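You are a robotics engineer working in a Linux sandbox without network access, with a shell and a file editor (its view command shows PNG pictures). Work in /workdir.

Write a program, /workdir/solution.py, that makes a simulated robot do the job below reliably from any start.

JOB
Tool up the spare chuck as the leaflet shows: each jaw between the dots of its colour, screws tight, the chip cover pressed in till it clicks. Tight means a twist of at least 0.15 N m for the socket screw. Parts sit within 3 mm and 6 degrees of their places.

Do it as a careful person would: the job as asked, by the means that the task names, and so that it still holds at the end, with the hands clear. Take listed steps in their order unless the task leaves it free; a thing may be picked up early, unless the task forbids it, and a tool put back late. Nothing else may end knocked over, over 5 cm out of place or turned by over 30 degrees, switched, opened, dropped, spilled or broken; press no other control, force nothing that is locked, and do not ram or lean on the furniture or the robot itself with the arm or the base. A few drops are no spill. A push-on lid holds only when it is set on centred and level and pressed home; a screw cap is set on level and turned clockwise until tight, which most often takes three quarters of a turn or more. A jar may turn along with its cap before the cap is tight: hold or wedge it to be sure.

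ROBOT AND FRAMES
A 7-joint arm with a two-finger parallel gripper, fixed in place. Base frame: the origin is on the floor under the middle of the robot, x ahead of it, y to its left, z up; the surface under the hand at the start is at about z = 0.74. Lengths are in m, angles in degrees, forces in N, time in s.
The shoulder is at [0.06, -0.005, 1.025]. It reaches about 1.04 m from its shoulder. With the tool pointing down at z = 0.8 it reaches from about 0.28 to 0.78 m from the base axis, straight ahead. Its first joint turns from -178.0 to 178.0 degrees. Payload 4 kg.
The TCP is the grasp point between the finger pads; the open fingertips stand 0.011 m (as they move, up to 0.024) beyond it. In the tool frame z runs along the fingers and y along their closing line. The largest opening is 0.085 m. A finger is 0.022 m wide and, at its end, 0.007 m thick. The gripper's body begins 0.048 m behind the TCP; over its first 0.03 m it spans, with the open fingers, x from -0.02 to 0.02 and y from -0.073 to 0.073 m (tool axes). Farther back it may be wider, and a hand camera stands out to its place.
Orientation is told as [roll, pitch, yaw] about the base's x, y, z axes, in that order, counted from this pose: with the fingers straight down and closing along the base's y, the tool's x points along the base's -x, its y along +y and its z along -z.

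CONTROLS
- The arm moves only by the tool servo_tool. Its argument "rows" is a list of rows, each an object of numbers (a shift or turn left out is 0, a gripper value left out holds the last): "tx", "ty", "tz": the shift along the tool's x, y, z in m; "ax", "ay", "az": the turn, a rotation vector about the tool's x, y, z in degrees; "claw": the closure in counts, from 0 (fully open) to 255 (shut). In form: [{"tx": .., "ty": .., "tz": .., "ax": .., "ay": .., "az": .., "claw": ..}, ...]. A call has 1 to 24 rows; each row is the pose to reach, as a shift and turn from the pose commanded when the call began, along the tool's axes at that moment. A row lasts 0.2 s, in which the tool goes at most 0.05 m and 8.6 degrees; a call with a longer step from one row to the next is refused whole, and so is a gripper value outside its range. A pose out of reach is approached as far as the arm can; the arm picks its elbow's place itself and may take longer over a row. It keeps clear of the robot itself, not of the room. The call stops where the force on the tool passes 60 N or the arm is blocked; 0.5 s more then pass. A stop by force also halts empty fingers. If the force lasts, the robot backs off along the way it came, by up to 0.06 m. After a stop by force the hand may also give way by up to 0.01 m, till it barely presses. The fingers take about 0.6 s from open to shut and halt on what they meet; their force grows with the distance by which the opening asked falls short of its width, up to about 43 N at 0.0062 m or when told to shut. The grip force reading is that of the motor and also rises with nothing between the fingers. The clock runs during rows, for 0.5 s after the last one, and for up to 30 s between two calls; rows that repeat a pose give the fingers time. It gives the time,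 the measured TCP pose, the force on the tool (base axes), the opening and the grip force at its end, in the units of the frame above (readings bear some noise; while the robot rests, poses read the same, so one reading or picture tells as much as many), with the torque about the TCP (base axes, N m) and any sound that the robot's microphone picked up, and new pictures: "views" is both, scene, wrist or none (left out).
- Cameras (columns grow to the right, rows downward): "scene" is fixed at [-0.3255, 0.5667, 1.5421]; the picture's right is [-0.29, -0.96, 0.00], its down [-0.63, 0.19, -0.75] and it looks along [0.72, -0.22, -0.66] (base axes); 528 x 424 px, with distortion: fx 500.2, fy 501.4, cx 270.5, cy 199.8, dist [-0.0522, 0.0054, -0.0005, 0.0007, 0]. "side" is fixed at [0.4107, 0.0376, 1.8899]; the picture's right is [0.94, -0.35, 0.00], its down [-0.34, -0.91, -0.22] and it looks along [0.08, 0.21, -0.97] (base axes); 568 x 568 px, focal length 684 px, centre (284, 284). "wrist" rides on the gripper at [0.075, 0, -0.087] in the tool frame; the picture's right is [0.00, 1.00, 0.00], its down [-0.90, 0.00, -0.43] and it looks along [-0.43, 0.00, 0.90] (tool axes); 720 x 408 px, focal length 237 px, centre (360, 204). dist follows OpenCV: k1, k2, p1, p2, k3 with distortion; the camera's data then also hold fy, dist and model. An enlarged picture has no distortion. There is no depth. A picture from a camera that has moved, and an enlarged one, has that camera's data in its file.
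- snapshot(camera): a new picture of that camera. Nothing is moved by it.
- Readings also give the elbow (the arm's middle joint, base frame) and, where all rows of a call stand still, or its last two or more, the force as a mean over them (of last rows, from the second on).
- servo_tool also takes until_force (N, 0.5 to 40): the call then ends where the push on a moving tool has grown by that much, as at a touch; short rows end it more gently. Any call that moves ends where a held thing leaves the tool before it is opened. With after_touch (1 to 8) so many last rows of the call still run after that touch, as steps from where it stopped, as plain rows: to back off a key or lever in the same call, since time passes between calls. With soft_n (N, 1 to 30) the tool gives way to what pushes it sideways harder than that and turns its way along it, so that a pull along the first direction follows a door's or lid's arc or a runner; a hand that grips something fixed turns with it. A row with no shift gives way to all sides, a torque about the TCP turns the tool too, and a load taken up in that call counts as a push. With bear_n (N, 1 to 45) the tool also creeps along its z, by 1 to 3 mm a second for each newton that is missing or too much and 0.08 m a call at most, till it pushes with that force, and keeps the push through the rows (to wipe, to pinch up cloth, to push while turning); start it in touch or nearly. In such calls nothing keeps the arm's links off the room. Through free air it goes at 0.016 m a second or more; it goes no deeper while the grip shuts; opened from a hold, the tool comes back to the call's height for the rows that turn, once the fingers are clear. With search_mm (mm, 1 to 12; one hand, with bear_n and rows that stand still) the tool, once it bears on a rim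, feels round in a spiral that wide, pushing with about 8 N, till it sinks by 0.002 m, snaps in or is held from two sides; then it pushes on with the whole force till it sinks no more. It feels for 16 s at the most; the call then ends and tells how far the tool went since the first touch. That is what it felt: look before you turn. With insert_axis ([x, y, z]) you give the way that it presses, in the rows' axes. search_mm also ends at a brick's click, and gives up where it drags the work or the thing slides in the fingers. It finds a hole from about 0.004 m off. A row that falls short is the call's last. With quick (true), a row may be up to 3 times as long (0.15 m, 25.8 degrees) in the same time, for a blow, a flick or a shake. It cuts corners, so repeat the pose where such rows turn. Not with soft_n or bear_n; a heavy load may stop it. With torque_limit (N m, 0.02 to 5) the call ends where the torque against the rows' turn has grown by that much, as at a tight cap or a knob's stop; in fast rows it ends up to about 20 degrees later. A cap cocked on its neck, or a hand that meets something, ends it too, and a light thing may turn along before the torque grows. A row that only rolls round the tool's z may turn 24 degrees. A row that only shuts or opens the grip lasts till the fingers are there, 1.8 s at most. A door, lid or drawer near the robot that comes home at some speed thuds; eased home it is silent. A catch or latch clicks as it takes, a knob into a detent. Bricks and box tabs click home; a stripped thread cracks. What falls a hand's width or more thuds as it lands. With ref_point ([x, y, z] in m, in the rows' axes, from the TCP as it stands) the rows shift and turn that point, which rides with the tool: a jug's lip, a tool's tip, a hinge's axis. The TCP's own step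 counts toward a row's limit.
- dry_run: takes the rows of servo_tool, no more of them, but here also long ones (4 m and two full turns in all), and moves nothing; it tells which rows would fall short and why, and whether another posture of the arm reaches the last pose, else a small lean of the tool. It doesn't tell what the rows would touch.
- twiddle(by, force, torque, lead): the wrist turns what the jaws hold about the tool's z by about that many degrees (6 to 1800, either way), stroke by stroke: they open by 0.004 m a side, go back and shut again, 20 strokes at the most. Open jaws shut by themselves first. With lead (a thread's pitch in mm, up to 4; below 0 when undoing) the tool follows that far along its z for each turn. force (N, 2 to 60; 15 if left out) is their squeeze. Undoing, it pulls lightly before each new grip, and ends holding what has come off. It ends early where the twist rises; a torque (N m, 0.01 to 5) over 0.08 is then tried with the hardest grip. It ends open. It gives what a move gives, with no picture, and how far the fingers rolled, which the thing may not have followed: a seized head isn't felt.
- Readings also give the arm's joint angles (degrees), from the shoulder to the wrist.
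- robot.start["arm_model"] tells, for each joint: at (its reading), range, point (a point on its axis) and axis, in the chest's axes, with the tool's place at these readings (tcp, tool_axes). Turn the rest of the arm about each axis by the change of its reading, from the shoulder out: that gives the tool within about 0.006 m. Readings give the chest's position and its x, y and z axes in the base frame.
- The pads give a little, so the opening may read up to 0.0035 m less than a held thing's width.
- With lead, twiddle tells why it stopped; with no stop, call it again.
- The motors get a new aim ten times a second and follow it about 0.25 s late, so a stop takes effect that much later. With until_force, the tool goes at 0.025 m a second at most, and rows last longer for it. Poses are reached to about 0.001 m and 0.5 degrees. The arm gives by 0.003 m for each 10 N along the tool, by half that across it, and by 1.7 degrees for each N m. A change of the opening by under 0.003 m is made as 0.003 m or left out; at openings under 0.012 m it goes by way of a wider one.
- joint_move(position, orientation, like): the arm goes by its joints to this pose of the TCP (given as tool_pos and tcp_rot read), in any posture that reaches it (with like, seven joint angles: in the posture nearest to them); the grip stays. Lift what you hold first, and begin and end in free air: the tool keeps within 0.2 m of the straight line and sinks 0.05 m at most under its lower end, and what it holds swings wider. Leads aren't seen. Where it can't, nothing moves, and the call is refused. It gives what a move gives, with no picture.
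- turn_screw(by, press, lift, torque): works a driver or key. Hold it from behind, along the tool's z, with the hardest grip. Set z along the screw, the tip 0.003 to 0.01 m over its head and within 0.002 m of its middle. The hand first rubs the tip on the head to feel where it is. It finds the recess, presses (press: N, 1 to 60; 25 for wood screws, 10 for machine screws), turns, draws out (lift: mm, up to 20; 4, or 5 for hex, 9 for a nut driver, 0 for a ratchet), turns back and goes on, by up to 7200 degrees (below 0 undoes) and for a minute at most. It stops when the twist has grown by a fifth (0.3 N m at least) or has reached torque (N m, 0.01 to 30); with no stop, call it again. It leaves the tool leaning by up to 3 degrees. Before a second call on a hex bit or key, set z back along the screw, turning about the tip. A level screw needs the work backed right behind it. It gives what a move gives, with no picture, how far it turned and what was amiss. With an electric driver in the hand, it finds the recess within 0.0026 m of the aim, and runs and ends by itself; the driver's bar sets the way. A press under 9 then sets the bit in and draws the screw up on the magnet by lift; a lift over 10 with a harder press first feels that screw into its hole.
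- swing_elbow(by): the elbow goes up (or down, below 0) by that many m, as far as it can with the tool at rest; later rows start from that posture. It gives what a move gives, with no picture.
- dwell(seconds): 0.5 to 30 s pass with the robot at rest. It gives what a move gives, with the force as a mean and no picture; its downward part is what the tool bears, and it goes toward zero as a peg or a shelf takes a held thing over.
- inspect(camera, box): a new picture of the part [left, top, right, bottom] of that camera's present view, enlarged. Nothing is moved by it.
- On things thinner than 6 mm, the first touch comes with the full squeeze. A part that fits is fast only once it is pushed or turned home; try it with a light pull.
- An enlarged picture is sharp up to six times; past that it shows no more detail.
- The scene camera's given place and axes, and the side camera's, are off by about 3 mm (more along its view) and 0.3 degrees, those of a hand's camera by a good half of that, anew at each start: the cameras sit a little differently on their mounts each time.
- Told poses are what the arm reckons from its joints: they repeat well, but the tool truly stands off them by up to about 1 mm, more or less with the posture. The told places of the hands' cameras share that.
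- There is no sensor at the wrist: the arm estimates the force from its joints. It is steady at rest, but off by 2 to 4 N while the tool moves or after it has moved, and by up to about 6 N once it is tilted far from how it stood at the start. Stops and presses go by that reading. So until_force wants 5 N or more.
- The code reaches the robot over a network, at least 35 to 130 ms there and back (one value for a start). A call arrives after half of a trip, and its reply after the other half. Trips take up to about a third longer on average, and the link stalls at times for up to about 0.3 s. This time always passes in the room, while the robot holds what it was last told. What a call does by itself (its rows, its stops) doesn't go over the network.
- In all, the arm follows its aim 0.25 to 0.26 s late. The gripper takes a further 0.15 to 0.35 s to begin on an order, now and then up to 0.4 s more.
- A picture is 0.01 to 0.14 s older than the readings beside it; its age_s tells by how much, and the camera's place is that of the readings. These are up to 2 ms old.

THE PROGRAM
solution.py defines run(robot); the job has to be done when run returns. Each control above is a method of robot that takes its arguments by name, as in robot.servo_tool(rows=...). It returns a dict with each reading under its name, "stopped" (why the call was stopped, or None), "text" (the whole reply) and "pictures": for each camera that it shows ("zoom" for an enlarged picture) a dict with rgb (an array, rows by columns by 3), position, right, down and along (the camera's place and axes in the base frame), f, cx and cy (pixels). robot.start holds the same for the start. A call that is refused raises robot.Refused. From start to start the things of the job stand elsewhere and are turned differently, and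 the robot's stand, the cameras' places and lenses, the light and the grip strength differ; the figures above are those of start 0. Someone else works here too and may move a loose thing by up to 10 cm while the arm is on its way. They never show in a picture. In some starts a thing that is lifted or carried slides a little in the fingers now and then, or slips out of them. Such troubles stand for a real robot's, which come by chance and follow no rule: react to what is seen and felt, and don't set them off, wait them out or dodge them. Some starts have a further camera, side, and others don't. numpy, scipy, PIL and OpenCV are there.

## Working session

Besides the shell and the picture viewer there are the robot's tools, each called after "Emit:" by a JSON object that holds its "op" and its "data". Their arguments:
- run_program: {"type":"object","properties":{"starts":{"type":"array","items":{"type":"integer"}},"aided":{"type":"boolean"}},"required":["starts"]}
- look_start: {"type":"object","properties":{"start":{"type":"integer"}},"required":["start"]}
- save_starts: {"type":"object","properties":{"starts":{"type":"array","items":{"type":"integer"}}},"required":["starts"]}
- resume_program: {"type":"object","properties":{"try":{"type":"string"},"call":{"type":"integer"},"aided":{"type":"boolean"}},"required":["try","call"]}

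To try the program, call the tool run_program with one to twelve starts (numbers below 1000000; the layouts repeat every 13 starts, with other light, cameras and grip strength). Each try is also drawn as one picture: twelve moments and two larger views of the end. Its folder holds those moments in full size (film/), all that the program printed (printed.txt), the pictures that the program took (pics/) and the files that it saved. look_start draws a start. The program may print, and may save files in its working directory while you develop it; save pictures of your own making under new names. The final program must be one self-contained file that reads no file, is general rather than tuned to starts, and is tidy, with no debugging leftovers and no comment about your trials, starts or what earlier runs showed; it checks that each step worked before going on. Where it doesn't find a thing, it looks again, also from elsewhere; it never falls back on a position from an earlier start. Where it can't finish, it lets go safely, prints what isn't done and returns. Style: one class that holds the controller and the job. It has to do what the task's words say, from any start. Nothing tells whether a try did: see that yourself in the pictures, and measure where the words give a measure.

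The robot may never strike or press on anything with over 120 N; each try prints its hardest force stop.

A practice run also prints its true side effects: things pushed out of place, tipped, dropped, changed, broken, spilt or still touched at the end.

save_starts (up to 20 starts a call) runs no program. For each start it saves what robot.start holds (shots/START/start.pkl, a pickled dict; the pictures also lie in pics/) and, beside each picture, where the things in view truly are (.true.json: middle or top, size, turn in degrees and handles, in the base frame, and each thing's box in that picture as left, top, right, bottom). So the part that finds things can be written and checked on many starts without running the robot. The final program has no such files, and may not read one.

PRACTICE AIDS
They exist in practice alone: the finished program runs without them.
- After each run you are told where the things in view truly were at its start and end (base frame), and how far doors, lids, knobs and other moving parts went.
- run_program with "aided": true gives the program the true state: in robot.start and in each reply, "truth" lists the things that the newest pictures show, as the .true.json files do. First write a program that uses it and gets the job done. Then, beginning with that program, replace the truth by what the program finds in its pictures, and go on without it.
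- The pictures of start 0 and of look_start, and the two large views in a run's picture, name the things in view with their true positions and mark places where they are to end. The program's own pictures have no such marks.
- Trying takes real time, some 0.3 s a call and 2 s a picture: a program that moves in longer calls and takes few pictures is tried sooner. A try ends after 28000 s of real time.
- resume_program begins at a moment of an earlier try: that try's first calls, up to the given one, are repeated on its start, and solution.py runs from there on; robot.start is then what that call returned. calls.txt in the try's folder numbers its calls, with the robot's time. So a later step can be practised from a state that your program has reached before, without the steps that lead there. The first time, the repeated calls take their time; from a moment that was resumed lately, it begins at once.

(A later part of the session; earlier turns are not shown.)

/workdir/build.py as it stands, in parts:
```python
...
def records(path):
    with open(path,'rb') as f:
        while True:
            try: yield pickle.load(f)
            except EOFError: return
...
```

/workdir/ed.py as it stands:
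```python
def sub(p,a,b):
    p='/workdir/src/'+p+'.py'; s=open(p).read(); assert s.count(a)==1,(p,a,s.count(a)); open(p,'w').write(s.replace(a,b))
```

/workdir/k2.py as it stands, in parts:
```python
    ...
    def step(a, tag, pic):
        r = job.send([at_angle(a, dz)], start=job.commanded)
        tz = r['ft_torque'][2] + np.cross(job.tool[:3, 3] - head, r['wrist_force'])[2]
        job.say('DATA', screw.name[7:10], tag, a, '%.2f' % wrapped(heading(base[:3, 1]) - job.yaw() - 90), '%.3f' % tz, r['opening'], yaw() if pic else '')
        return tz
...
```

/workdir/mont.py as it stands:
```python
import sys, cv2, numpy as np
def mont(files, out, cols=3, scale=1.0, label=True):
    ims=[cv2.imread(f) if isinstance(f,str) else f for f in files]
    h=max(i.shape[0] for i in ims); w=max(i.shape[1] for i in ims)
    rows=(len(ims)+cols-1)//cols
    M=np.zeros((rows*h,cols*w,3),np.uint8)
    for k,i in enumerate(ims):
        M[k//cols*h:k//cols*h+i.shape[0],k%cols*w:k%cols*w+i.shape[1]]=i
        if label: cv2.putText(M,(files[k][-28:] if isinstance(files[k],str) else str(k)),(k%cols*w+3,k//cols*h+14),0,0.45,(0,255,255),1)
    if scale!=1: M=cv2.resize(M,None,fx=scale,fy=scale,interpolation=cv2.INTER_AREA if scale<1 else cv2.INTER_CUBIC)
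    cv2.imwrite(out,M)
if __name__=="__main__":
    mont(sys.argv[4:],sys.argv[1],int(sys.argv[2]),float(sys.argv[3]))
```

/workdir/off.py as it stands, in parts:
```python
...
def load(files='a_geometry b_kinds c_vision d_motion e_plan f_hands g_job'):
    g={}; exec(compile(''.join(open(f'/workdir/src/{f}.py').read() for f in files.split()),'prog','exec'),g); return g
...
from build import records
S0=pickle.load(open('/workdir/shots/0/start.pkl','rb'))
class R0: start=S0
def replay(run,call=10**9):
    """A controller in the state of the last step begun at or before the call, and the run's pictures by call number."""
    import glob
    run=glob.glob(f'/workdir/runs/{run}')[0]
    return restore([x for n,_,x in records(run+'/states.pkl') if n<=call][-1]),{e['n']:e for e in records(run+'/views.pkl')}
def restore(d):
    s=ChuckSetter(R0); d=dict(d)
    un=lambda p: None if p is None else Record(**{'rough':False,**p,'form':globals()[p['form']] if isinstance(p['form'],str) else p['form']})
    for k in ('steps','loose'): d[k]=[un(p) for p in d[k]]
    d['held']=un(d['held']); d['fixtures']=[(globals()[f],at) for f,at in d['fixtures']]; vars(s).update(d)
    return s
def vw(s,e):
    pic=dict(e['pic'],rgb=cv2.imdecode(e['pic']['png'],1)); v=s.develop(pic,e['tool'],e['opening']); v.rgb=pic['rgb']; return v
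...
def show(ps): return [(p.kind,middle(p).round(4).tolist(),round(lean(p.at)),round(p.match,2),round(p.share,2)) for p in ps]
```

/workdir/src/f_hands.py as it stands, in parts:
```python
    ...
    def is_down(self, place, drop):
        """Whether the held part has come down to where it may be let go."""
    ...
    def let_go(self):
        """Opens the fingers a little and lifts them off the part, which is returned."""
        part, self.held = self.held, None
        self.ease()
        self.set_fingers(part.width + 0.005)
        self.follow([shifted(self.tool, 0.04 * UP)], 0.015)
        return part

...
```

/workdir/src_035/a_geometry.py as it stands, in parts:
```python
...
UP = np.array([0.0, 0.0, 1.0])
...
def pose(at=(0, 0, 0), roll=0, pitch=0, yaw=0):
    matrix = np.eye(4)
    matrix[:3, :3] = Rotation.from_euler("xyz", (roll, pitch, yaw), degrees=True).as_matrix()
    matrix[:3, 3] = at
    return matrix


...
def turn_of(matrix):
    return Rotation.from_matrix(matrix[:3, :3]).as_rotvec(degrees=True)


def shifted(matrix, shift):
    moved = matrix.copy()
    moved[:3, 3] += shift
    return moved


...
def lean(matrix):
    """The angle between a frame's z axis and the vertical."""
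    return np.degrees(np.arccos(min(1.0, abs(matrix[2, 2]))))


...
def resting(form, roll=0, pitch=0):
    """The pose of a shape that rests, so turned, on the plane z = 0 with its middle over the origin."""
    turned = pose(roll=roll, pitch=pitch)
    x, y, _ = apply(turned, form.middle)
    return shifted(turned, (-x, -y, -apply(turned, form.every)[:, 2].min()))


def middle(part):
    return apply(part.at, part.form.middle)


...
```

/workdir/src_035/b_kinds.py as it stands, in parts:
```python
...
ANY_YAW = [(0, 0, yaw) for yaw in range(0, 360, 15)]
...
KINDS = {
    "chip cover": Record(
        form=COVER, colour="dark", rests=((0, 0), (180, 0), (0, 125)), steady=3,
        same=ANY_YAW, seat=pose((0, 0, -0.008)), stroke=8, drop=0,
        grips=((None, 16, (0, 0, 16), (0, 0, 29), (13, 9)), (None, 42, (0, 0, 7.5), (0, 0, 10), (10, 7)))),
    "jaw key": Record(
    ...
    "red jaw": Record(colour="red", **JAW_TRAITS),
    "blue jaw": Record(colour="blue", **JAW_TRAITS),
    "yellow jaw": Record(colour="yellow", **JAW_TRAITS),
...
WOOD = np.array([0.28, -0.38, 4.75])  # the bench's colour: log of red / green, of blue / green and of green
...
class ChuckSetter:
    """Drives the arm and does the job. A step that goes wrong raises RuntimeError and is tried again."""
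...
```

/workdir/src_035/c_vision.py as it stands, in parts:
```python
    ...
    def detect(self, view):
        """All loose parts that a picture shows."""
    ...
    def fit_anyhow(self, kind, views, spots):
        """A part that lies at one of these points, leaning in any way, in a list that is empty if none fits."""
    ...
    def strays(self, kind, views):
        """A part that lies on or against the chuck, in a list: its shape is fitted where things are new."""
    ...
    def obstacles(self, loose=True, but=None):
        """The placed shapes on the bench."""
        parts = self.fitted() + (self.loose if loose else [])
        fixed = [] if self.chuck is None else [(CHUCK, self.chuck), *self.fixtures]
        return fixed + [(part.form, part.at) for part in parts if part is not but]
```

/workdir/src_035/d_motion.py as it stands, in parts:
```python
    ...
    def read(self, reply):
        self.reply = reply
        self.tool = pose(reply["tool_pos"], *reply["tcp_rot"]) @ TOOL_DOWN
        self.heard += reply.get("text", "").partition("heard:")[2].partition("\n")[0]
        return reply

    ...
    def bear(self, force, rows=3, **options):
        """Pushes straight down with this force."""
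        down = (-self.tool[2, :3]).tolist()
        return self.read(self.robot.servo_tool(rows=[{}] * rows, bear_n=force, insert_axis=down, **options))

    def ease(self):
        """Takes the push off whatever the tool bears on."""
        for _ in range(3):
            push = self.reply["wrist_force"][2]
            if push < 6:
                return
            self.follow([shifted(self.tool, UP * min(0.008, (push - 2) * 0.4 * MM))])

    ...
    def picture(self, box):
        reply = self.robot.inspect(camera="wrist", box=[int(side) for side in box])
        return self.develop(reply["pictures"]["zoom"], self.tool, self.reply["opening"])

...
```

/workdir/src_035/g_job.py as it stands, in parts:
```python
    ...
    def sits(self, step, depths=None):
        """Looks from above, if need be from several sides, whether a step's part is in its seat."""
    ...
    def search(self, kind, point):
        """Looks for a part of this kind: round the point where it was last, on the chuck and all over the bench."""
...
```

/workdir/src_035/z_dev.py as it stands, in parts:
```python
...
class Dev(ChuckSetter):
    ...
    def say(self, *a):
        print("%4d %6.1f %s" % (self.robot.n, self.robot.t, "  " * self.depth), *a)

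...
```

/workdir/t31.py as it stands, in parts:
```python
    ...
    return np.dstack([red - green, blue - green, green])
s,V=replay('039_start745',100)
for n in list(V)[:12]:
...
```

```bash
cd /workdir && awk '$1>=123 && $1<=136 || $1>=195 && $1<=214' runs/039_start741/trace.txt | cut -c1-400 | grep -v inspect; ls runs/039_start741/ov | awk -F_ '$1>=120 && $1<=225' | tr '\n' ' '
```

```text
123 servo_tool {'rows': 4} t 180.5 [0.5328 0.4885 0.8069] [ 0.2 -0.4 81.9] F [1.9, -1.9, 0.0] Tz -0.07 op 0.012 g 42.3   q [  59   67   43   44  -40   79 -128]
124 swing_elbow {'by': 0.3} t 182.5 [0.5327 0.4888 0.807 ] [ 0.2 -0.4 81.9] F [1.4, -1.0, -0.4] Tz -0.06 op 0.012 g 42.0  out of reach, approached as far as the arm can: row 1 q [  58   67   42   44  -40   78 -128]
125 servo_tool {'rows': 14} t 185.9 [0.4643 0.3713 0.8698] [ 0.1  0.5 75.1] F [2.0, -0.6, 0.5] Tz 0.06 op 0.012 g 42.2   q [  67   48   47   80  -36   68 -121]
128 servo_tool {'rows': 2} t 187.2 [0.4612 0.3714 0.8596] [-0.4 -1.  74.6] F [1.6, 0.8, 2.4] Tz 0.0 op 0.012 g 40.8   q [  68   48   46   83  -37   64 -120]
129 servo_tool {'rows': 2} t 188.2 [0.4626 0.3718 0.8564] [ 0.  -1.3 74.6] F [2.8, -0.6, 2.3] Tz -0.03 op 0.012 g 41.7   q [  67   48   46   83  -37   64 -120]
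130 servo_tool {'rows': 2} t 189.1 [0.4629 0.3692 0.8543] [ 0.  -1.3 74.6] F [2.1, -0.7, 0.7] Tz 0.07 op 0.012 g 42.2   q [  67   48   46   84  -37   64 -119]
131 servo_tool {'rows': 4, 'until_force': 8} t 190.5 [0.463  0.3697 0.8445] [ 0.  -1.3 74.6] F [1.3, -1.8, 1.2] Tz 0.04 op 0.012 g 41.7   q [  67   48   45   84  -38   62 -119]
132 servo_tool {'rows': 1} t 191.6 [0.463  0.3696 0.8444] [ 0.  -1.3 74.6] F [1.0, -2.1, 0.9] Tz 0.05 op 0.0168 g 0.1  mean force: [1.09, -1.96, 1.01] q [  67   48   45   84  -38   62 -119]
133 servo_tool {'rows': 4} t 193.0 [0.4633 0.3691 0.8845] [ 0.  -1.3 74.6] F [2.4, -0.7, -0.2] Tz 0.01 op 0.0168 g 0.1   q [  67   46   47   81  -35   67 -121]
134 swing_elbow {'by': 0.3} t 194.5 [0.4633 0.3692 0.8845] [ 0.  -1.3 74.6] F [2.0, -0.9, -0.1] Tz 0.0 op 0.0168 g 0.1  out of reach, approached as far as the arm can: row 1 q [  58   41   28   81  -21   62 -131]
135 servo_tool {'rows': 3} t 196.2 [0.4663 0.3808 0.9205] [-0.2  0.  74.5] F [1.7, 0.5, 1.3] Tz 0.01 op 0.0852 g 0.1  mean force: [1.19, 0.22, 1.72] q [  59   41   29   74  -20   70 -134]
196 servo_tool {'rows': 8, 'until_force': 12} t 283.9 [0.3292 0.6228 0.7739] [   0.3   -0.1 -146.1] F [1.3, 0.8, 1.0] Tz 0.01 op 0.0425 g 0.0   q [ 66  66  -3  44   3  70 -34]
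197 servo_tool {'rows': 1} t 285.6 [0.3293 0.6229 0.774 ] [   0.3   -0.1 -146.1] F [1.7, 1.0, 0.9] Tz -0.01 op 0.03 g 42.3  mean force: [1.53, 0.9, 0.92] q [ 66  66  -3  44   3  70 -34]
198 servo_tool {'rows': 4} t 286.9 [0.3291 0.6227 0.8085] [   0.2    0.  -146. ] F [2.6, -0.1, 0.8] Tz -0.05 op 0.03 g 42.4   q [ 66  64  -3  43   3  73 -34]
199 servo_tool {'rows': 21} t 291.8 [0.4595 0.3722 0.8898] [  0.1   0.2 -15.3] F [2.4, -1.2, -0.4] Tz 0.08 op 0.03 g 41.3   q [ 25  44 -34  78  25  66 103]
200 servo_tool {'rows': 2} t 292.7 [0.4594 0.3719 0.8812] [  0.    0.2 -15.4] F [1.7, -2.6, -1.7] Tz -0.03 op 0.03 g 41.7   q [ 25  45 -34  78  26  64 103]
203 servo_tool {'rows': 2} t 294.0 [0.4586 0.3724 0.8713] [  0.3  -0.2 -15. ] F [2.0, -0.9, -0.6] Tz 0.04 op 0.03 g 41.8   q [ 25  45 -33  80  26  62 103]
204 servo_tool {'rows': 2} t 294.9 [0.4584 0.3723 0.8689] [  0.3  -0.2 -15. ] F [1.2, 0.4, 0.5] Tz 0.05 op 0.03 g 42.0   q [ 25  46 -33  80  26  62 102]
205 servo_tool {'rows': 2} t 295.9 [0.4599 0.3719 0.8665] [  0.3  -0.2 -15. ] F [1.4, -0.7, 0.0] Tz 0.11 op 0.03 g 41.5   q [ 25  46 -33  80  26  62 103]
206 servo_tool {'rows': 5, 'until_force': 8} t 297.4 [0.4599 0.3719 0.8613] [  0.3  -0.2 -15. ] F [2.5, -0.7, 1.4] Tz 0.02 op 0.03 g 41.4 STOP stopped in row 5: the force on the tool changed by as much as was asked; the commanded pose now lies on the row's line, as far along as the tool got stopped in row 5: the force on the tool changed by as much as was asked; the commanded pose now lies on the 
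208 servo_tool {'rows': 3, 'until_force': 8} t 298.8 [0.4599 0.3719 0.861 ] [  0.4  -0.2 -15. ] F [1.6, -0.2, 0.4] Tz -0.03 op 0.03 g 41.7 STOP stopped in row 3: the force on the tool changed by as much as was asked; the commanded pose now lies on the row's line, as far along as the tool got stopped in row 3: the force on the tool changed by as much as was asked; the commanded pose now lies on the
210 servo_tool {'rows': 3, 'bear_n': 10, 'search_mm': 4} t 316.5 [0.4598 0.3701 0.8545] [  1.6   0.  -14.8] F [-0.9, 12.3, 5.2] Tz 0.02 op 0.03 g 41.5  mean force: [0.59, -0.61, 7.44] the tool went since the first touch: [-0.0001, -0.0018, 0.0004] q [ 24  46 -34  82  27  58 103]
211 servo_tool {'rows': 1} t 318.1 [0.4599 0.37   0.8545] [  1.6   0.  -14.8] F [1.6, 0.0, 0.7] Tz 0.04 op 0.0355 g 0.1  mean force: [1.45, 0.42, 1.05] q [ 24  46 -34  82  27  58 102]
212 servo_tool {'rows': 4} t 319.4 [0.4625 0.3601 0.8898] [  0.6  -0.3 -15.3] F [2.5, -0.7, 0.4] Tz -0.04 op 0.0355 g 0.0   q [ 23  44 -34  80  26  64 104]
213 swing_elbow {'by': 0.3} t 320.8 [0.462  0.3612 0.8895] [  0.4  -0.2 -15.3] F [1.7, -0.5, 0.8] Tz 0.06 op 0.0355 g 0.1  out of reach, approached as far as the arm can: row 1 q [ 32  40 -17  80  13  61 113]
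214 servo_tool {'rows': 4} t 322.2 [0.4602 0.3713 0.9377] [ -0.2  -0.2 -15.3] F [0.4, -1.1, -0.6] Tz -0.01 op 0.0852 g 0.1  mean force: [0.51, -0.75, -0.07] q [ 33  39 -18  74  12  70 113]
0120_track_KEY.jpg 0126_measure_hold_KEY.jpg 0127_measure_seat_CHUCK.jpg 0136_shows_KEY.jpg 0139_detect.jpg 0142_track_JAW.jpg 0147_measure_hold_JAW.jpg 0148_measure_seat_CHUCK.jpg 0156_shows_JAW.jpg 0158_detect.jpg 0161_track_JAW.jpg 0166_measure_hold_JAW.jpg 0172_detect.jpg 0175_track_JAW.jpg 0181_measure_hold_JAW.jpg 0182_measure_seat_CHUCK.jpg 0190_shows_JAW.jpg 0192_detect.jpg 0195_track_JAW.jpg 0201_measure_hold_JAW.jpg 0202_measure_seat_CHUCK.jpg 0207_measure_hold_JAW.jpg 0209_measure_hold_JAW.jpg 0215_shows_JAW.jpg 0218_shows_JAW.jpg 0222_shows_JAW.jpg 
```

```bash
cd /workdir && cat > t33.py <<'EOF'
import glob,re,numpy as np
np.set_printoptions(precision=1,suppress=True)
for f in sorted(glob.glob('runs/0[23]*/trace.txt')):
    L=[l for l in open(f) if ' inspect ' not in l and l[0].isdigit()]
    def P(l):
        m=re.search(r"t [\d.]+ \[([^\]]*)\] \[([^\]]*)\] F \[([^\]]*)\]",l)
        return [np.array(g.replace(',',' ').split(),float) for g in m.groups()] if m else None
    for i,l in enumerate(L):
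        if 'search_mm' in l and i+2<len(L):
            try:
                a,b,c,d=P(L[i-1]),P(l),P(L[i+1]),P(L[i+2])
                t=[float(re.search(r" t ([\d.]+)",x).group(1)) for x in (L[i-1],l)]
                w=re.search(r"first touch: \[([^\]]*)\]",l)
                op=re.search(r"op ([\d.]+)",l).group(1)
                print(f[5:17],l.split()[0],op,'dt %.0f'%(t[1]-t[0]),'moved',(b[0]-a[0])*1000,'since',np.array(w.group(1).split(','),float)*1000 if w else None,'F',b[2],'then',(d[0]-b[0])*1000, 'S' if 'search_mm' in L[i+1]+L[i+2] else '')
            except Exception as e: print(f,e)
EOF
python3 t33.py
```

```text
020_start200 91 0.02 dt 8 moved [-0.9 -1.  -5. ] since [-0.7 -0.8 -0.1] F [1.6 0.7 0.8] then [ 0.6  0.1 39.7] 
020_start203 72 0.02 dt 2 moved [-0.2  0.2 -5.2] since [-0.4  0.2 -5.2] F [2.2 0.1 2.7] then [-0.1 -0.6 40.2] 
020_start203 451 0.0128 dt 17 moved [ 0.   0.5 -1.9] since [ 0.1  0.3 -1.7] F [2.  3.  8.6] then [-0.3 -0.3  0. ] 
020_start203 455 0.0128 dt 17 moved [ 1.9  1.2 -1.1] since [ 1.9  1.3 -1.1] F [-6.7 -0.3 11.1] then [-153.5 -305.7   42. ] 
020_start203 523 0.0128 dt 8 moved [-2.3  1.5 -3.3] since [-1.9  1.5 -2.5] F [3.1 0.2 0.8] then [0.6 0.  0.7] S
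020_start203 525 0.0128 dt 8 moved [ 2.  -0.7 -1. ] since [ 1.9 -0.7 -0.9] F [-0.5 -0.2 -0.4] then [ -2.8 -11.7   2.6] 
020_start204 112 0.012 dt 18 moved [-0.1 -0.3 -5. ] since [-0.1 -0.3  0. ] F [-0.2  1.7  6.9] then [-0.2 -0.1  0. ] 
020_start206 66 0.0156 dt 8 moved [-1.5 -0.7 -4.3] since [-1.4 -0.8  0.3] F [-2.2 -1.1  2.9] then [ 1.1  0.1 -4.9] 
020_start206 392 0.016 dt 3 moved [ -0.5   0.2 -12. ] since [ -0.3  -0.2 -11.8] F [-3.1 -1.4  1.6] then [ 0.9 -0.2 40.3] 
020_start209 68 0.016 dt 17 moved [-0.2  0.8 -4.9] since [-0.3  0.9 -4.8] F [ -2.7 -11.1   8.6] then [ 2.4  1.1 -9. ] 
020_start209 96 0.02 dt 8 moved [-1.1  0.5 -5.1] since [-0.9  0.4  0.2] F [ 0.8 -0.7  0.9] then [-0.1  0.2 39.8] 
020_start209 140 0.02 dt 8 moved [-0.4  0.  -5.1] since [-0.3  0.2 -4.3] F [ 0.6 -1.1  1.4] then [ 0.1 -0.5 39.8] 
020_start210 181 0.0199 dt 3 moved [-0.6 -0.1 -5.3] since [-0.3 -0.2 -5.1] F [1.7 0.3 0.5] then [-0.1  0.1 40. ] 
026_start300 93 0.0201 dt 3 moved [-0.1  0.2 -5.3] since [-0.1  0.3 -5.1] F [-1.7  0.9  0.2] then [ 0.1  0.  40.1] 
026_start301 64 0.016 dt 11 moved [-0.4  0.4 -4.9] since [ 0.   0.6 -4.5] F [-3.6  0.2  0. ] then [ 1.1 -0.2 -6.8] 
026_start302 115 0.0121 dt 3 moved [-0.2 -0.3 -4.9] since [ 0.  -0.1 -5.1] F [ 0.4 -1.   0.7] then [ 0.6  0.2 39.8] 
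026_start303 50 0.0159 dt 3 moved [-0.7  0.  -4.9] since [-0.4  0.  -4.9] F [ 0.5 -0.3  0.7] then [ 0.  -0.4 -4.3] 
026_start304 73 0.02 dt 3 moved [-0.5 -0.1 -5.3] since [-0.4 -0.1 -5.2] F [-2.5 -0.7  2.3] then [ 0.3  0.3 40. ] 
026_start304 97 0.02 dt 3 moved [-0.1 -0.3 -4.9] since [-0.2  0.  -5. ] F [ 2.  -0.9  1.8] then [ 0.   0.1 39.6] 
026_start304 121 0.02 dt 3 moved [-0.4 -0.1 -5.4] since [-0.4  0.1 -5.1] F [-2.4 -2.7  0.7] then [ 0.4 -0.4 39.8] 
026_start305 76 0.02 dt 3 moved [-0.4  0.6 -5.7] since [-0.6  0.4 -5.4] F [1.8 1.6 2. ] then [ 0.1  0.1 39.9] 
026_start306 49 0.0156 dt 8 moved [-1.  -0.3 -3.8] since [-1.4 -0.6  0.4] F [-0.4 -0.7  1.6] then [ 0.6 -0.2 -4.7] 
026_start307 46 0.0159 dt 10 moved [ 0.2 -0.2 -4.8] since [ 0.5 -0.4 -4.4] F [-2.8  0.5  0.9] then [-0.2 -0.2 -6.1] 
026_start307 74 0.02 dt 2 moved [ 0.1  0.2 -5.2] since [-0.2  0.1 -5.1] F [-1.4  0.1  1.3] then [ 0.4 -0.2 39.8] 
026_start307 178 0.03 dt 18 moved [-1.1 -0.6 -5.5] since [-1.2 -0.6  0.2] F [4.1 6.3 4.2] then [-4.9 -6.1 34.2] 
026_start308 111 0.02 dt 3 moved [ 0.1 -0.4 -5.3] since [ 0.  -0.4 -5.2] F [ 0.6 -0.3  1.7] then [ 0.4  0.  39.8] 
026_start310 48 0.016 dt 17 moved [ 0.5  0.3 -4.8] since [ 0.8  0.3 -4.4] F [-5.5  1.   4.3] then [ 1.1  0.  -4.6] 
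026_start310 117 0.012 dt 17 moved [ 0.5  0.8 -5.6] since [ 0.6  0.8 -5.2] F [-8.  -6.6  9.7] then [ 0.  -0.1  0.2] 
026_start310 716 0.0155 dt 9 moved [ -2.1  -0.8 -11. ] since [-1.6 -0.9  0.1] F [ 2.   0.  -0.2] then [-0.4 -0.1 39.8] 
026_start311 96 0.02 dt 3 moved [-0.3  0.  -5.4] since [-0.2  0.  -5.2] F [-0.6  0.6  0.5] then [ 0.1  0.  40.3] 
026_start311 160 0.03 dt 3 moved [-0.2 -0.1 -7.1] since [-0.1  0.2 -7. ] F [-1.3 -0.3 -0.1] then [ 0.4  0.3 39.9] 
028_start400 165 0.0202 dt 3 moved [-1.  -0.1 -5.6] since [-0.8 -0.2 -5.4] F [-1.   0.1  1.6] then [ 0.6  0.5 39.9] 
028_start404 69 0.016 dt 11 moved [ 0.5  0.3 -4.7] since [ 0.7  0.2 -4.5] F [-1.2  1.5  4. ] then [ 0.5  0.1 -5.6] 
028_start405 93 0.02 dt 17 moved [ 0.3 -0.5 -2.4] since [ 0.1 -0.6  0. ] F [-3.4  3.7  9.2] then [-0.1  0.1  0.1] 
028_start406 187 0.0299 dt 18 moved [-0.2 -1.6 -5.9] since [-0.2 -1.6  0.3] F [-0.5 11.9  4.2] then [ 2.  -8.3 34.4] 
028_start407 162 0.0301 dt 18 moved [-1.3 -0.6 -6.1] since [-1.2 -0.9  0.4] F [6.  8.1 7.2] then [-0.2 -0.4  0. ] 
028_start408 155 0.0299 dt 3 moved [ 0.  -0.2 -7.1] since [ 0.  -0.2 -7.1] F [-0.5  0.7 -2.5] then [-0.2  0.3 40.2] 
029_start501 173 0.0201 dt 6 moved [-1.  -0.6 -0.5] since [-0.8 -0.5  0.2] F [ 3.  -0.3 -0.7] then [ 0.  -0.5 40.6] 
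029_start504 395 0.0201 dt 3 moved [-0.1 -0.3 -5.1] since [ 0.  -0.4 -5.2] F [0.4 1.2 1.5] then [ 0.5  0.2 39.7] 
029_start505 465 0.0199 dt 3 moved [-0.6 -0.3 -5.2] since [-0.4 -0.2 -5.1] F [-0.2  0.7  1.4] then [ 0.7 -0.5 40. ] 
032_start500 49 0.0159 dt 17 moved [ 0.4 -0.4 -5. ] since [ 0.6  0.1 -4.6] F [-5.8  1.6  8.6] then [-0.2 -0.4 -4.7] 
032_start500 374 0.03 dt 8 moved [-1.3  0.7 -6.8] since [-1.4  0.9  0.5] F [ 0.2 -2.  -0.8] then [-0.1  0.4 40. ] 
032_start501 130 0.0201 dt 7 moved [-0.9 -0.7 -0.8] since [-0.9 -0.5  0. ] F [ 2.6 -1.1 -0.5] then [ 0.4  0.4 39.6] 
032_start502 46 0.016 dt 7 moved [-1.1  0.1 -3.9] since [-1.2  0.2  0.5] F [0.6 0.8 0.5] then [ 0.4 -0.2 -1.7] 
032_start505 203 0.0121 dt 2 moved [-0.2 -0.6 -5.4] since [-0.3 -0.2 -5.1] F [-0.8  0.7 -0.1] then [ 0.   0.4 40. ] 
032_start506 152 0.02 dt 3 moved [-0.3 -0.5 -5.1] since [-0.2 -0.1 -5.1] F [ 1.8 -0.4  1.5] then [ 0.2  0.3 39.6] 
033_start700 292 0.0202 dt 4 moved [-0.5  0.  -5.2] since [-0.3  0.1 -5.1] F [-1.8  0.9  1.2] then [-0.2  0.3 40.2] 
033_start700 727 0.0158 dt 18 moved [-0.3  0.  -4.7] since [-0.2  0.2 -4.7] F [0.  0.2 6.7] then [ 0.4  0.6 -5.3] 
033_start705 274 0.0201 dt 7 moved [-0.6 -0.7 -5.1] since [-0.8 -0.6  0.3] F [ 2.9 -0.6  0.4] then [-0.7  0.2 40. ] 
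034_start710 49 0.0156 dt 2 moved [ 0.   0.2 -5.6] since [ 0.1  0.4 -5.6] F [ 0.5  0.  -0.5] then [ 0.  -0.3 -3.5] 
034_start711 80 0.0201 dt 7 moved [-0.7 -0.6 -0.7] since [-0.9 -0.4  0.2] F [-0.2  0.8  0.6] then [-0.1  0.2 40.3] 
034_start711 103 0.0201 dt 8 moved [-0.9 -0.4 -4.6] since [-0.9 -0.5  0. ] F [-2.1  0.7 -0.7] then [-0.1  0.  39.3] 
034_start712 48 0.0156 dt 3 moved [ 0.1 -0.2 -5.7] since [ 0.   0.  -5.7] F [-0.5  0.3  1.7] then [ 0.3 -0.4 -5.3] 
034_start712 133 0.016 dt 17 moved [ 0.1  0.  -5.2] since [ 0.1  0.2 -5. ] F [-4.3 -2.6 10.6] then [ 0.1  0.  -1.3] 
034_start715 64 0.016 dt 17 moved [ 0.2  0.5 -4.6] since [ 0.   0.5 -4.7] F [-3.3 -2.2  8.4] then [ 0.1 -0.6 -5.8] 
034_start715 740 0.016 dt 8 moved [ -1.1  -1.  -10.3] since [-1.6 -1.1  0.3] F [1.2 0.9 0.9] then [-0.2 -0.7 39.9] 
034_start716 93 0.0201 dt 3 moved [-0.6  0.6 -5.7] since [-0.3  0.4 -5.2] F [-0.5 -1.6 -1.7] then [ 0.4 -0.4 40. ] 
034_start721 50 0.0159 dt 8 moved [-1.3  0.7 -4. ] since [-1.2  0.5  0.5] F [ 0.9 -0.4  1.5] then [ 0.3 -0.8 -5.7] 
038_start730 176 0.0161 dt 11 moved [ 0.5  0.5 -4.6] since [ 0.4  0.5 -4.5] F [ 0.  -1.1  1.7] then [-0.6 -0.2 -6.6] 
038_start731 145 0.0155 dt 18 moved [-0.5 -0.5 -5.3] since [-0.3 -0.3 -5. ] F [-1.1 -0.6  7.6] then [ 0.4 -0.1 -5. ] 
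038_start731 172 0.02 dt 3 moved [-0.8 -0.2 -5.4] since [-0.6 -0.1 -5.2] F [-2.   0.8  0. ] then [ 0.4 -0.1 39.8] 
038_start734 91 0.0202 dt 3 moved [-0.5  0.2 -4.9] since [-0.5  0.  -5.1] F [-0.6  0.3  1.2] then [ 0.1 -0.5 40.1] 
038_start738 114 0.0119 dt 7 moved [-1.  -0.5 -1.9] since [-1.1 -0.6  0.4] F [-0.9  0.4  2.9] then [-0.7 -0.5 39.8] 
039_start717 250 0.03 dt 18 moved [ 0.1 -1.8 -6.1] since [ 0.  -1.6  0.3] F [-4.5 12.2  6.3] then [ 0.5 -0.2  0.4] 
039_start740 47 0.016 dt 17 moved [ 0.8  0.1 -4.9] since [ 0.9  0.5 -4.6] F [-12.3  -2.3  10.7] then [ 1.  -1.8 -6.2] 
039_start741 64 0.0156 dt 7 moved [-0.8 -0.9 -3.4] since [-1.  -0.8  0.5] F [1.2 1.1 1.6] then [ 0.3  0.6 -2.6] 
039_start741 110 0.0199 dt 3 moved [-0.1 -0.3 -5.2] since [-0.3 -0.2 -5.1] F [ 1.5 -1.3  2.1] then [-0.1 -0.3 39.5] 
039_start741 210 0.03 dt 18 moved [-0.1 -1.8 -6.5] since [-0.1 -1.8  0.4] F [-0.9 12.3  5.2] then [  2.7 -10.   35.3] 
039_start742 49 0.0161 dt 7 moved [-1.   0.4 -4.1] since [-1.   0.7  0.5] F [-0.2  0.6 -0.7] then [ 0.4 -0.4 -3.4] 
039_start742 100 0.0199 dt 18 moved [-0.5  0.1 -5.1] since [-0.3  0.2 -0.1] F [ 1.  -0.5  4.5] then [-1.7  1.  36.9] 
039_start744 50 0.0156 dt 17 moved [ 0.4  0.4 -4.6] since [ 0.5  0.5 -4.6] F [-8.9 -5.1 10.3] then [ 1.9  0.3 -5.3] 
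039_start746 76 0.02 dt 3 moved [-0.7  0.1 -5.4] since [-0.6 -0.1 -5.2] F [-0.9  0.6  1.3] then [ 0.   0.1 39.4] 
039_start748 49 0.0156 dt 17 moved [-0.4  0.6 -4.6] since [-0.3  0.5 -4.7] F [ 1.3 -2.3  5.5] then [-0.1 -0.1 -5.7] 
```

```bash
cd /workdir && cat build.py; awk '$1>=249 && $1<=256' runs/039_start717/trace.txt | cut -c1-260 | grep -v inspect;  awk '$1>=49 && $1<=54' runs/039_start744/trace.txt | cut -c1-260 | grep -v inspect
```

```text
"""build.py final | dev [notight] [code=...] [state=runs/X:call]"""
import sys,pickle
def records(path):
    with open(path,'rb') as f:
        while True:
            try: yield pickle.load(f)
            except EOFError: return
if __name__=='__main__':
    src=''.join(open(f'/workdir/src/{f}.py').read() for f in 'a_geometry b_kinds c_vision d_motion e_plan f_hands g_job'.split())
    if sys.argv[1]=='dev':
        D={}
        for a in sys.argv[2:]:
            k,_,v=a.partition('='); D[k]=v or True
        if 'codefile' in D: D['code']=open(D.pop('codefile')).read()
        if 'state' in D:
            run,call=D['state'].split(':'); D['call']=int(call)
            st=[s for n,name,s in records(run+'/states.pkl') if n<=int(call)][-1]; D['state']=pickle.dumps(st)
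            if 'bare' in D:
                import cv2
                B=[e for e in records((run if D['bare'] is True else D['bare'])+'/views.pkl') if e['n'] in st['bare']]
                D['bare']=pickle.dumps([dict(n=e['n'],tool=e['tool'],opening=e['opening'],pic=dict(e['pic'],png=cv2.imencode('.jpg',cv2.imdecode(e['pic']['png'],1),[1,96])[1])) for e in B])
        T='survey review choose grip insert press_home let_go sits do tighten recover set_down search audit strays rescue twist shows'.split()
        src+=open('/workdir/src/z_dev.py').read().replace('__DEV__',repr(D)).replace('__TRACED__',repr(T))
    compile(src,'s','exec'); open('/workdir/solution.py','w').write(src); print(len(src.split('\n')),'lines')
250 servo_tool {'rows': 3, 'bear_n': 10, 'search_mm': 4} t 467.8 [0.3177 0.4413 0.8542] [  1.2  -0.1 -14.5] F [-4.5, 12.2, 6.3] Tz 0.0 op 0.03 g 40.7  mean force: [-0.31, 0.42, 7.79] the tool went since the first touch: [0.0, -0.0016, 0.0003] q [ 50  39 -15  9
251 servo_tool {'rows': 2} t 468.7 [0.3178 0.4412 0.8542] [  1.3   0.  -14.5] F [-4.2, 13.0, 4.3] Tz 0.01 op 0.03 g 40.9   q [ 50  39 -15  90  12  51  96]
252 servo_tool {'rows': 1} t 470.4 [0.3182 0.4411 0.8546] [  1.4   0.  -14.5] F [-0.3, 1.3, 1.8] Tz -0.12 op 0.0357 g 0.0  mean force: [-0.81, 1.43, 1.29] q [ 50  39 -15  90  12  51  96]
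253 servo_tool {'rows': 4} t 471.8 [0.3209 0.4333 0.8906] [ -0.2  -0.6 -14.9] F [0.6, 0.0, 0.6] Tz -0.03 op 0.0357 g 0.1   q [ 50  36 -16  87  12  58  97]
254 servo_tool {'rows': 4} t 473.2 [0.3195 0.4422 0.939 ] [  0.3   0.2 -14.8] F [-0.6, -0.2, 0.4] Tz -0.04 op 0.0851 g 0.0  mean force: [-0.74, -0.1, 1.06] q [ 49  34 -17  82  10  66  98]
256 servo_tool {'rows': 9} t 475.8 [0.3186 0.4507 0.9371] [ 0.   0.1 35.2] F [0.2, -0.1, 1.8] Tz 0.03 op 0.0851 g 0.0  mean force: [0.14, 0.1, 1.77] q [ 44  37 -28  80  18  68 141]
50 servo_tool {'rows': 3, 'bear_n': 10, 'search_mm': 4} t 93.1 [0.5023 0.3613 0.8428] [-0.6  0.8 16.2] F [-8.9, -5.1, 10.3] Tz 0.03 op 0.0156 g 33.6  mean force: [0.65, -1.21, 7.87] the tool went since the first touch: [0.0005, 0.0005, -0.0046] q [ 34  47 -10 
51 servo_tool {'rows': 15, 'bear_n': 30} t 96.8 [0.5042 0.3616 0.8376] [-0.4  0.4 16.1] F [-11.0, -8.4, 29.2] Tz 0.12 op 0.0156 g 33.1  mean force: [-12.0, -8.59, 26.75] heard: snap q [ 34  48 -10  74   8  59 151]
52 servo_tool {'rows': 2} t 97.9 [0.5042 0.3616 0.8375] [-0.4  0.4 16.1] F [-7.9, -5.6, 18.4] Tz 0.1 op 0.0156 g 34.1   q [ 34  48 -10  74   9  59 151]
53 servo_tool {'rows': 2} t 98.9 [0.5043 0.3616 0.8376] [-0.4  0.5 16.1] F [-5.2, -3.4, 7.5] Tz 0.09 op 0.0156 g 34.0   q [ 34  48 -10  74   9  60 151]
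54 servo_tool {'rows': 2} t 100.0 [0.5043 0.3616 0.8376] [-0.4  0.5 16.1] F [-4.2, -2.3, 4.3] Tz 0.09 op 0.0156 g 33.8   q [ 34  48 -10  74   9  60 151]
```

```bash
cd /workdir && python3 - <<'EOF'
import cv2,numpy as np
ims=[cv2.resize(cv2.imread('runs/039_start741/ov/'+f),(720,408)) for f in ('0202_measure_seat_CHUCK.jpg','0209_measure_hold_JAW.jpg','0215_shows_JAW.jpg','0218_shows_JAW.jpg')]
cv2.imwrite('pics/x.jpg',np.vstack([np.hstack(ims[:2]),np.hstack(ims[2:])]))
EOF
```

```text
(no output)
```

View /workdir/pics/x.jpg

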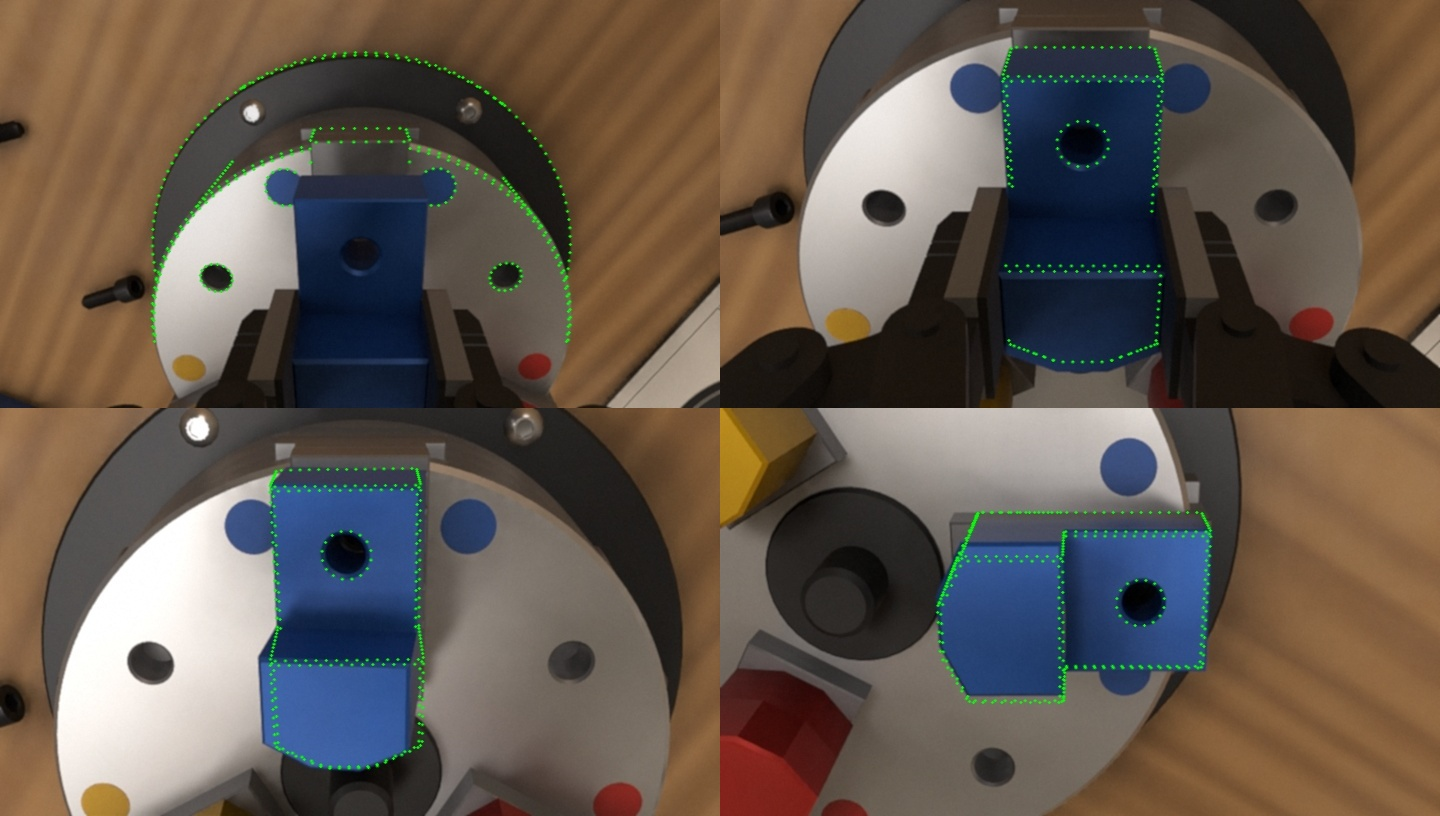

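```bash
cd /workdir && cat > /tmp/e.py <<'EOF'
from ed import sub
sub('b_kinds', '''WOOD = np.array([0.28, -0.38, 4.75])  # the bench's colour: log of red / green, of blue / green and of green
''', '')
sub('b_kinds', '''        self.wood = WOOD
''', '''        tones = self.tones(robot.start["pictures"]["wrist"]).reshape(-1, 3)
        warmth = tones[:, 0] - tones[:, 1]
        self.wood = np.median(tones[warmth >= np.percentile(warmth, 80)], axis=0)  # the bench's tone
''')
sub('c_vision', '''    def develop(self, picture, tool, opening):
        """A picture with the hand's pose, prepared for finding edges and colours."""
        rgb = picture["rgb"].astype(np.float32)
        red, green, blue = cv2.split(np.log(cv2.GaussianBlur(rgb, (0, 0), 0.8) + 6))
        tone = np.dstack([red - green, blue - green, green])
        sample = tone[::4, ::4]
''', '''    @staticmethod
    def tones(picture):
        """For each pixel the logarithms of red / green, of blue / green and of green."""
        red, green, blue = cv2.split(np.log(cv2.GaussianBlur(picture["rgb"].astype(np.float32), (0, 0), 0.8) + 6))
        return np.dstack([red - green, blue - green, green])

    def develop(self, picture, tool, opening):
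        """A picture with the hand's pose, prepared for finding edges and colours."""
        rgb, tone = picture["rgb"].astype(np.float32), self.tones(picture)
        sample = tone[::4, ::4]
''')
sub('c_vision', '''    def fit_anyhow(self, kind, views, spots):
        """A part that lies at one of these points, leaning in any way, in a list that is empty if none fits."""
        form, things = KINDS[kind].form, self.obstacles()
        fits = [(pose(spot, yaw=yaw) @ resting(form, *rest), 0) for spot in spots for rest in KINDS[kind].rests
                for yaw in range(0, 1 if KINDS[kind].same is ANY_YAW and rest[1] == 0 else 360, 30)]
''', '''    def fit_anyhow(self, kind, views, spots):
        """A part that lies at one of these points, leaning in any way, in a list that is empty if none fits."""
        form, things = KINDS[kind].form, self.obstacles()
        fits = [(pose(spot, yaw=yaw) @ resting(form, *rest), 0) for spot in spots for rest in KINDS[kind].rests
                for yaw in range(0, 1 if KINDS[kind].same is ANY_YAW and rest[1] == 0 else 360, 30)]
        fits += [(shifted(step.at, rise * UP), 0) for step in self.steps for rise in (0.002, 0.007)  # askew in a seat
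                 if step.kind == kind and not step.placed
                 and any(norm((spot - middle(step))[:2]) < form.radius for spot in spots)]
''')
sub('f_hands', '''        if lean(self.tool) < 20:
            for _ in range(2):
                self.ease()
                self.bear(10, search_mm=4)
                if self.is_down(place, drop):
                    return
''', '''        if lean(self.tool) < 20:
            for search in ({}, {"search_mm": 4}, {"search_mm": 4}):
                self.ease()
                self.bear(10, 8, **search)
                if search:
                    self.slacken()
                if self.is_down(place, drop):
                    return
''')
sub('d_motion', '''    # ------------------------------------------------------------ keeping clear
''', '''    def slacken(self):
        """Lets the tool give way to a push from the side."""
        if norm(self.reply["wrist_force"][:2]) > 5:
            self.read(self.robot.servo_tool(rows=[{}] * 8, soft_n=3))

    # ------------------------------------------------------------ keeping clear
''')
EOF
PYTHONPATH=/workdir python3 /tmp/e.py
python3 - <<'EOF'
import re
s=open('/workdir/build.py').read()
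s=s.replace("""            if 'bare' in D:""","""            if 'vstate' in D:
                st=[e['state'] for e in records(run+'/views.pkl') if e['n']<=int(call)][-1]; D['state']=pickle.dumps(st)
            if 'bare' in D:""")
open('/workdir/build.py','w').write(s)
EOF
cat > t34.py <<'EOF'
from off import *
# 745: wood from the start picture
class R: start=pickle.load(open('shots/745/start.pkl','rb'))
s,V=replay('039_start745',100); s.wood=ChuckSetter(R).wood; print(s.wood)
for n in (3,5,8,10,12,14,16): print(n,show(s.detect(vw(s,V[n]))))
import glob
for d in sorted(glob.glob('shots/*'),key=lambda d:int(d[6:])):
    R.start=pickle.load(open(d+'/start.pkl','rb')); t=ChuckSetter.tones(R.start['pictures']['wrist']).reshape(-1,3); m=(t[:,0]-t[:,1]>0.3)&(t[:,1]<-.12)
    print((ChuckSetter(R).wood-np.median(t[m],0)).round(2),end='')
print()
# 741: the jaw askew
s,V=replay('039_start741',230)
s=restore(V[237]['state']); s.bare_views=[vw(s,V[n]) for n in V[237]['state']['bare']]
views=[vw(s,V[n]) for n in V if 223<n<=237]
for p in s.strays('blue jaw',views):
    st=[x for x in s.steps if x.kind=='blue jaw'][0]
    print(middle(p),p.score,(inv(st.at)@p.at)[:3,3],turn_of(inv(st.at)@p.at))
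EOF
python3 t34.py
cat > c5.py <<'EOF'
job.slacken()
job.say(job.reply["tool_pos"], job.reply["tcp_rot"], job.reply["wrist_force"])
job.let_go()
job.say(job.reply["tool_pos"], job.reply["tcp_rot"], job.reply["wrist_force"])
job.sits([s for s in job.steps if s.kind=="blue jaw"][0])
print(open("trace.txt").read()[:700])
EOF
python3 build.py dev state=runs/039_start741:210 vstate codefile=c5.py
```

```text
[ 0.161 -0.395  4.887]
3 [('stop post', [0.4318, -0.5662, 0.7655], 0, 0.79, np.float64(0.46)), ('screw', [0.4216, -0.4025, 0.7625], 0, 0.73, np.float64(0.72)), ('screw', [0.418, -0.4559, 0.7765], 0, 0.6, np.float64(0.76)), ('screw', [0.4201, -0.4544, 0.7625], 0, 0.82, np.float64(0.72)), ('jaw key', [0.3514, -0.4592, 0.75], 90, 0.62, np.float64(0.49))]
5 [('stop post', [0.3467, -0.1485, 0.7655], 0, 0.62, np.float64(0.57)), ('stop post', [0.351, -0.4636, 0.7655], 0, 0.81, np.float64(0.49)), ('stop post', [0.4317, -0.5668, 0.7655], 0, 0.73, np.float64(0.6)), ('stop post', [0.4311, -0.5683, 0.7655], 0, 0.58, np.float64(0.48)), ('screw', [0.423, -0.3509, 0.7625], 0, 0.78, np.float64(0.72)), ('screw', [0.4213, -0.4023, 0.7625], 0, 0.81, np.float64(0.7)), ('screw', [0.4197, -0.4554, 0.7765], 0, 0.53, np.float64(0.6)), ('screw', [0.4218, -0.4532, 0.7625], 0, 0.75, np.float64(0.61))]
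8 [('red jaw', [0.4556, -0.0553, 0.758], 0, 0.5, np.float64(0.63)), ('stop post', [0.3469, -0.1479, 0.7655], 0, 0.84, np.float64(0.65)), ('stop post', [0.3513, -0.464, 0.7655], 0, 0.83, np.float64(0.56)), ('stop post', [0.4327, -0.5665, 0.7655], 0, 0.6, np.float64(0.64)), ('screw', [0.4238, -0.3508, 0.7625], 0, 0.54, np.float64(0.59)), ('screw', [0.4222, -0.4028, 0.7625], 0, 0.54, np.float64(0.59)), ('screw', [0.4206, -0.455, 0.7625], 0, 0.53, np.float64(0.54)), ('jaw key', [0.3965, -0.0476, 0.748], 0, 0.83, np.float64(0.53))]
10 [('red jaw', [0.4564, -0.0554, 0.758], 0, 0.86, np.float64(0.71)), ('blue jaw', [0.4266, 0.0314, 0.758], 0, 0.82, np.float64(0.58)), ('stop post', [0.3476, -0.1482, 0.7655], 0, 0.84, np.float64(0.52)), ('screw', [0.4242, -0.351, 0.7625], 0, 0.52, np.float64(0.51)), ('jaw key', [0.3974, -0.0476, 0.748], 0, 0.81, np.float64(0.59))]
12 [('red jaw', [0.4569, -0.0555, 0.758], 0, 0.87, np.float64(0.7)), ('blue jaw', [0.4269, 0.0316, 0.758], 0, 0.87, np.float64(0.64)), ('yellow jaw', [0.6164, 0.1429, 0.758], 0, 0.83, np.float64(0.58)), ('stop post', [0.3481, -0.1484, 0.7655], 0, 0.81, np.float64(0.7)), ('chip cover', [0.587, 0.0287, 0.755], 0, 0.91, np.float64(0.62)), ('jaw key', [0.5618, 0.1402, 0.748], 0, 0.83, np.float64(0.52)), ('jaw key', [0.335, 0.0707, 0.748], 0, 0.85, np.float64(0.62)), ('jaw key', [0.3977, -0.047, 0.748], 0, 0.81, np.float64(0.61))]
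14 [('red jaw', [0.4571, -0.0548, 0.758], 0, 0.85, np.float64(0.66)), ('blue jaw', [0.4269, 0.0324, 0.758], 0, 0.84, np.float64(0.7)), ('yellow jaw', [0.617, 0.1435, 0.758], 0, 0.89, np.float64(0.65)), ('stop post', [0.3484, -0.1474, 0.7655], 0, 0.85, np.float64(0.58)), ('chip cover', [0.5877, 0.0293, 0.755], 0, 0.89, np.float64(0.63)), ('jaw key', [0.5618, 0.1413, 0.748], 0, 0.69, np.float64(0.57)), ('jaw key', [0.335, 0.072, 0.748], 0, 0.85, np.float64(0.64)), ('jaw key', [0.3977, -0.0462, 0.748], 0, 0.79, np.float64(0.57))]
16 [('blue jaw', [0.4277, 0.0328, 0.758], 0, 0.85, np.float64(0.54)), ('yellow jaw', [0.6179, 0.1437, 0.758], 0, 0.86, np.float64(0.63)), ('chip cover', [0.5885, 0.0291, 0.755], 0, 0.82, np.float64(0.68)), ('jaw key', [0.3352, 0.0723, 0.748], 0, 0.84, np.float64(0.62)), ('jaw key', [0.5628, 0.1412, 0.748], 0, 0.76, np.float64(0.63)), ('jaw key', [0.3985, -0.0455, 0.748], 0, 0.75, np.float64(0.62))]
[ 0.01 -0.03  0.01][ 0.02 -0.03 -0.03][ 0.02 -0.03 -0.03][ 0.02 -0.04 -0.03][ 0.04 -0.06 -0.05][ 0.03 -0.05 -0.02][ 0.03 -0.05 -0.08][ 0.02 -0.04 -0.01][ 0.02 -0.04 -0.  ][ 0.02 -0.04  0.02][ 0.03 -0.05 -0.07][ 0.02 -0.04  0.01][ 0.02 -0.03  0.  ][ 0.02 -0.05  0.05][ 0.03 -0.06 -0.08][ 0.02 -0.04 -0.03][ 0.01 -0.02  0.01][ 0.03 -0.06  0.03][ 0.02 -0.04  0.01][ 0.02 -0.04 -0.03][ 0.07 -0.14  0.1 ][ 0.03 -0.04 -0.1 ][ 0.02 -0.04 -0.02][ 0.03 -0.05 -0.07][ 0.02 -0.04 -0.02][ 0.03 -0.04 -0.05][ 0.01 -0.02  0.03][ 0.01 -0.02 -0.02][ 0.02 -0.04 -0.05][ 0.07 -0.14  0.04][ 0.02 -0.05  0.08][ 0.02 -0.04 -0.07][ 0.03 -0.07  0.04][ 0.02 -0.03 -0.02][ 0.03 -0.05 -0.04][ 0.02 -0.04 -0.01][ 0.02 -0.04 -0.07][ 0.04 -0.06 -0.01][ 0.02 -0.05  0.14][ 0.02 -0.03 -0.04][ 0.04 -0.06 -0.05][ 0.02 -0.05  0.04][ 0.02 -0.05 -0.05][ 0.01 -0.02 -0.01][ 0.03 -0.05 -0.1 ][ 0.03 -0.06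  0.  ][ 0.03 -0.06  0.03][ 0.04 -0.06 -0.04][ 0.01 -0.03 -0.01][ 0.03 -0.05 -0.02][ 0.03 -0.04 -0.06][ 0.01 -0.02 -0.01][ 0.02 -0.03 -0.02][ 0.02 -0.03 -0.07][ 0.02 -0.06 -0.  ][ 0.02 -0.05 -0.03][ 0.02 -0.03 -0.05][ 0.03 -0.05 -0.07][ 0.02 -0.03 -0.04][ 0.02 -0.03  0.  ][ 0.02 -0.03  0.  ][ 0.02 -0.03 -0.02]
[0.45  0.371 0.838] 0.39223494275759085 [0.    0.001 0.001] [-7.165 -0.489 -0.228]
1850 lines
```

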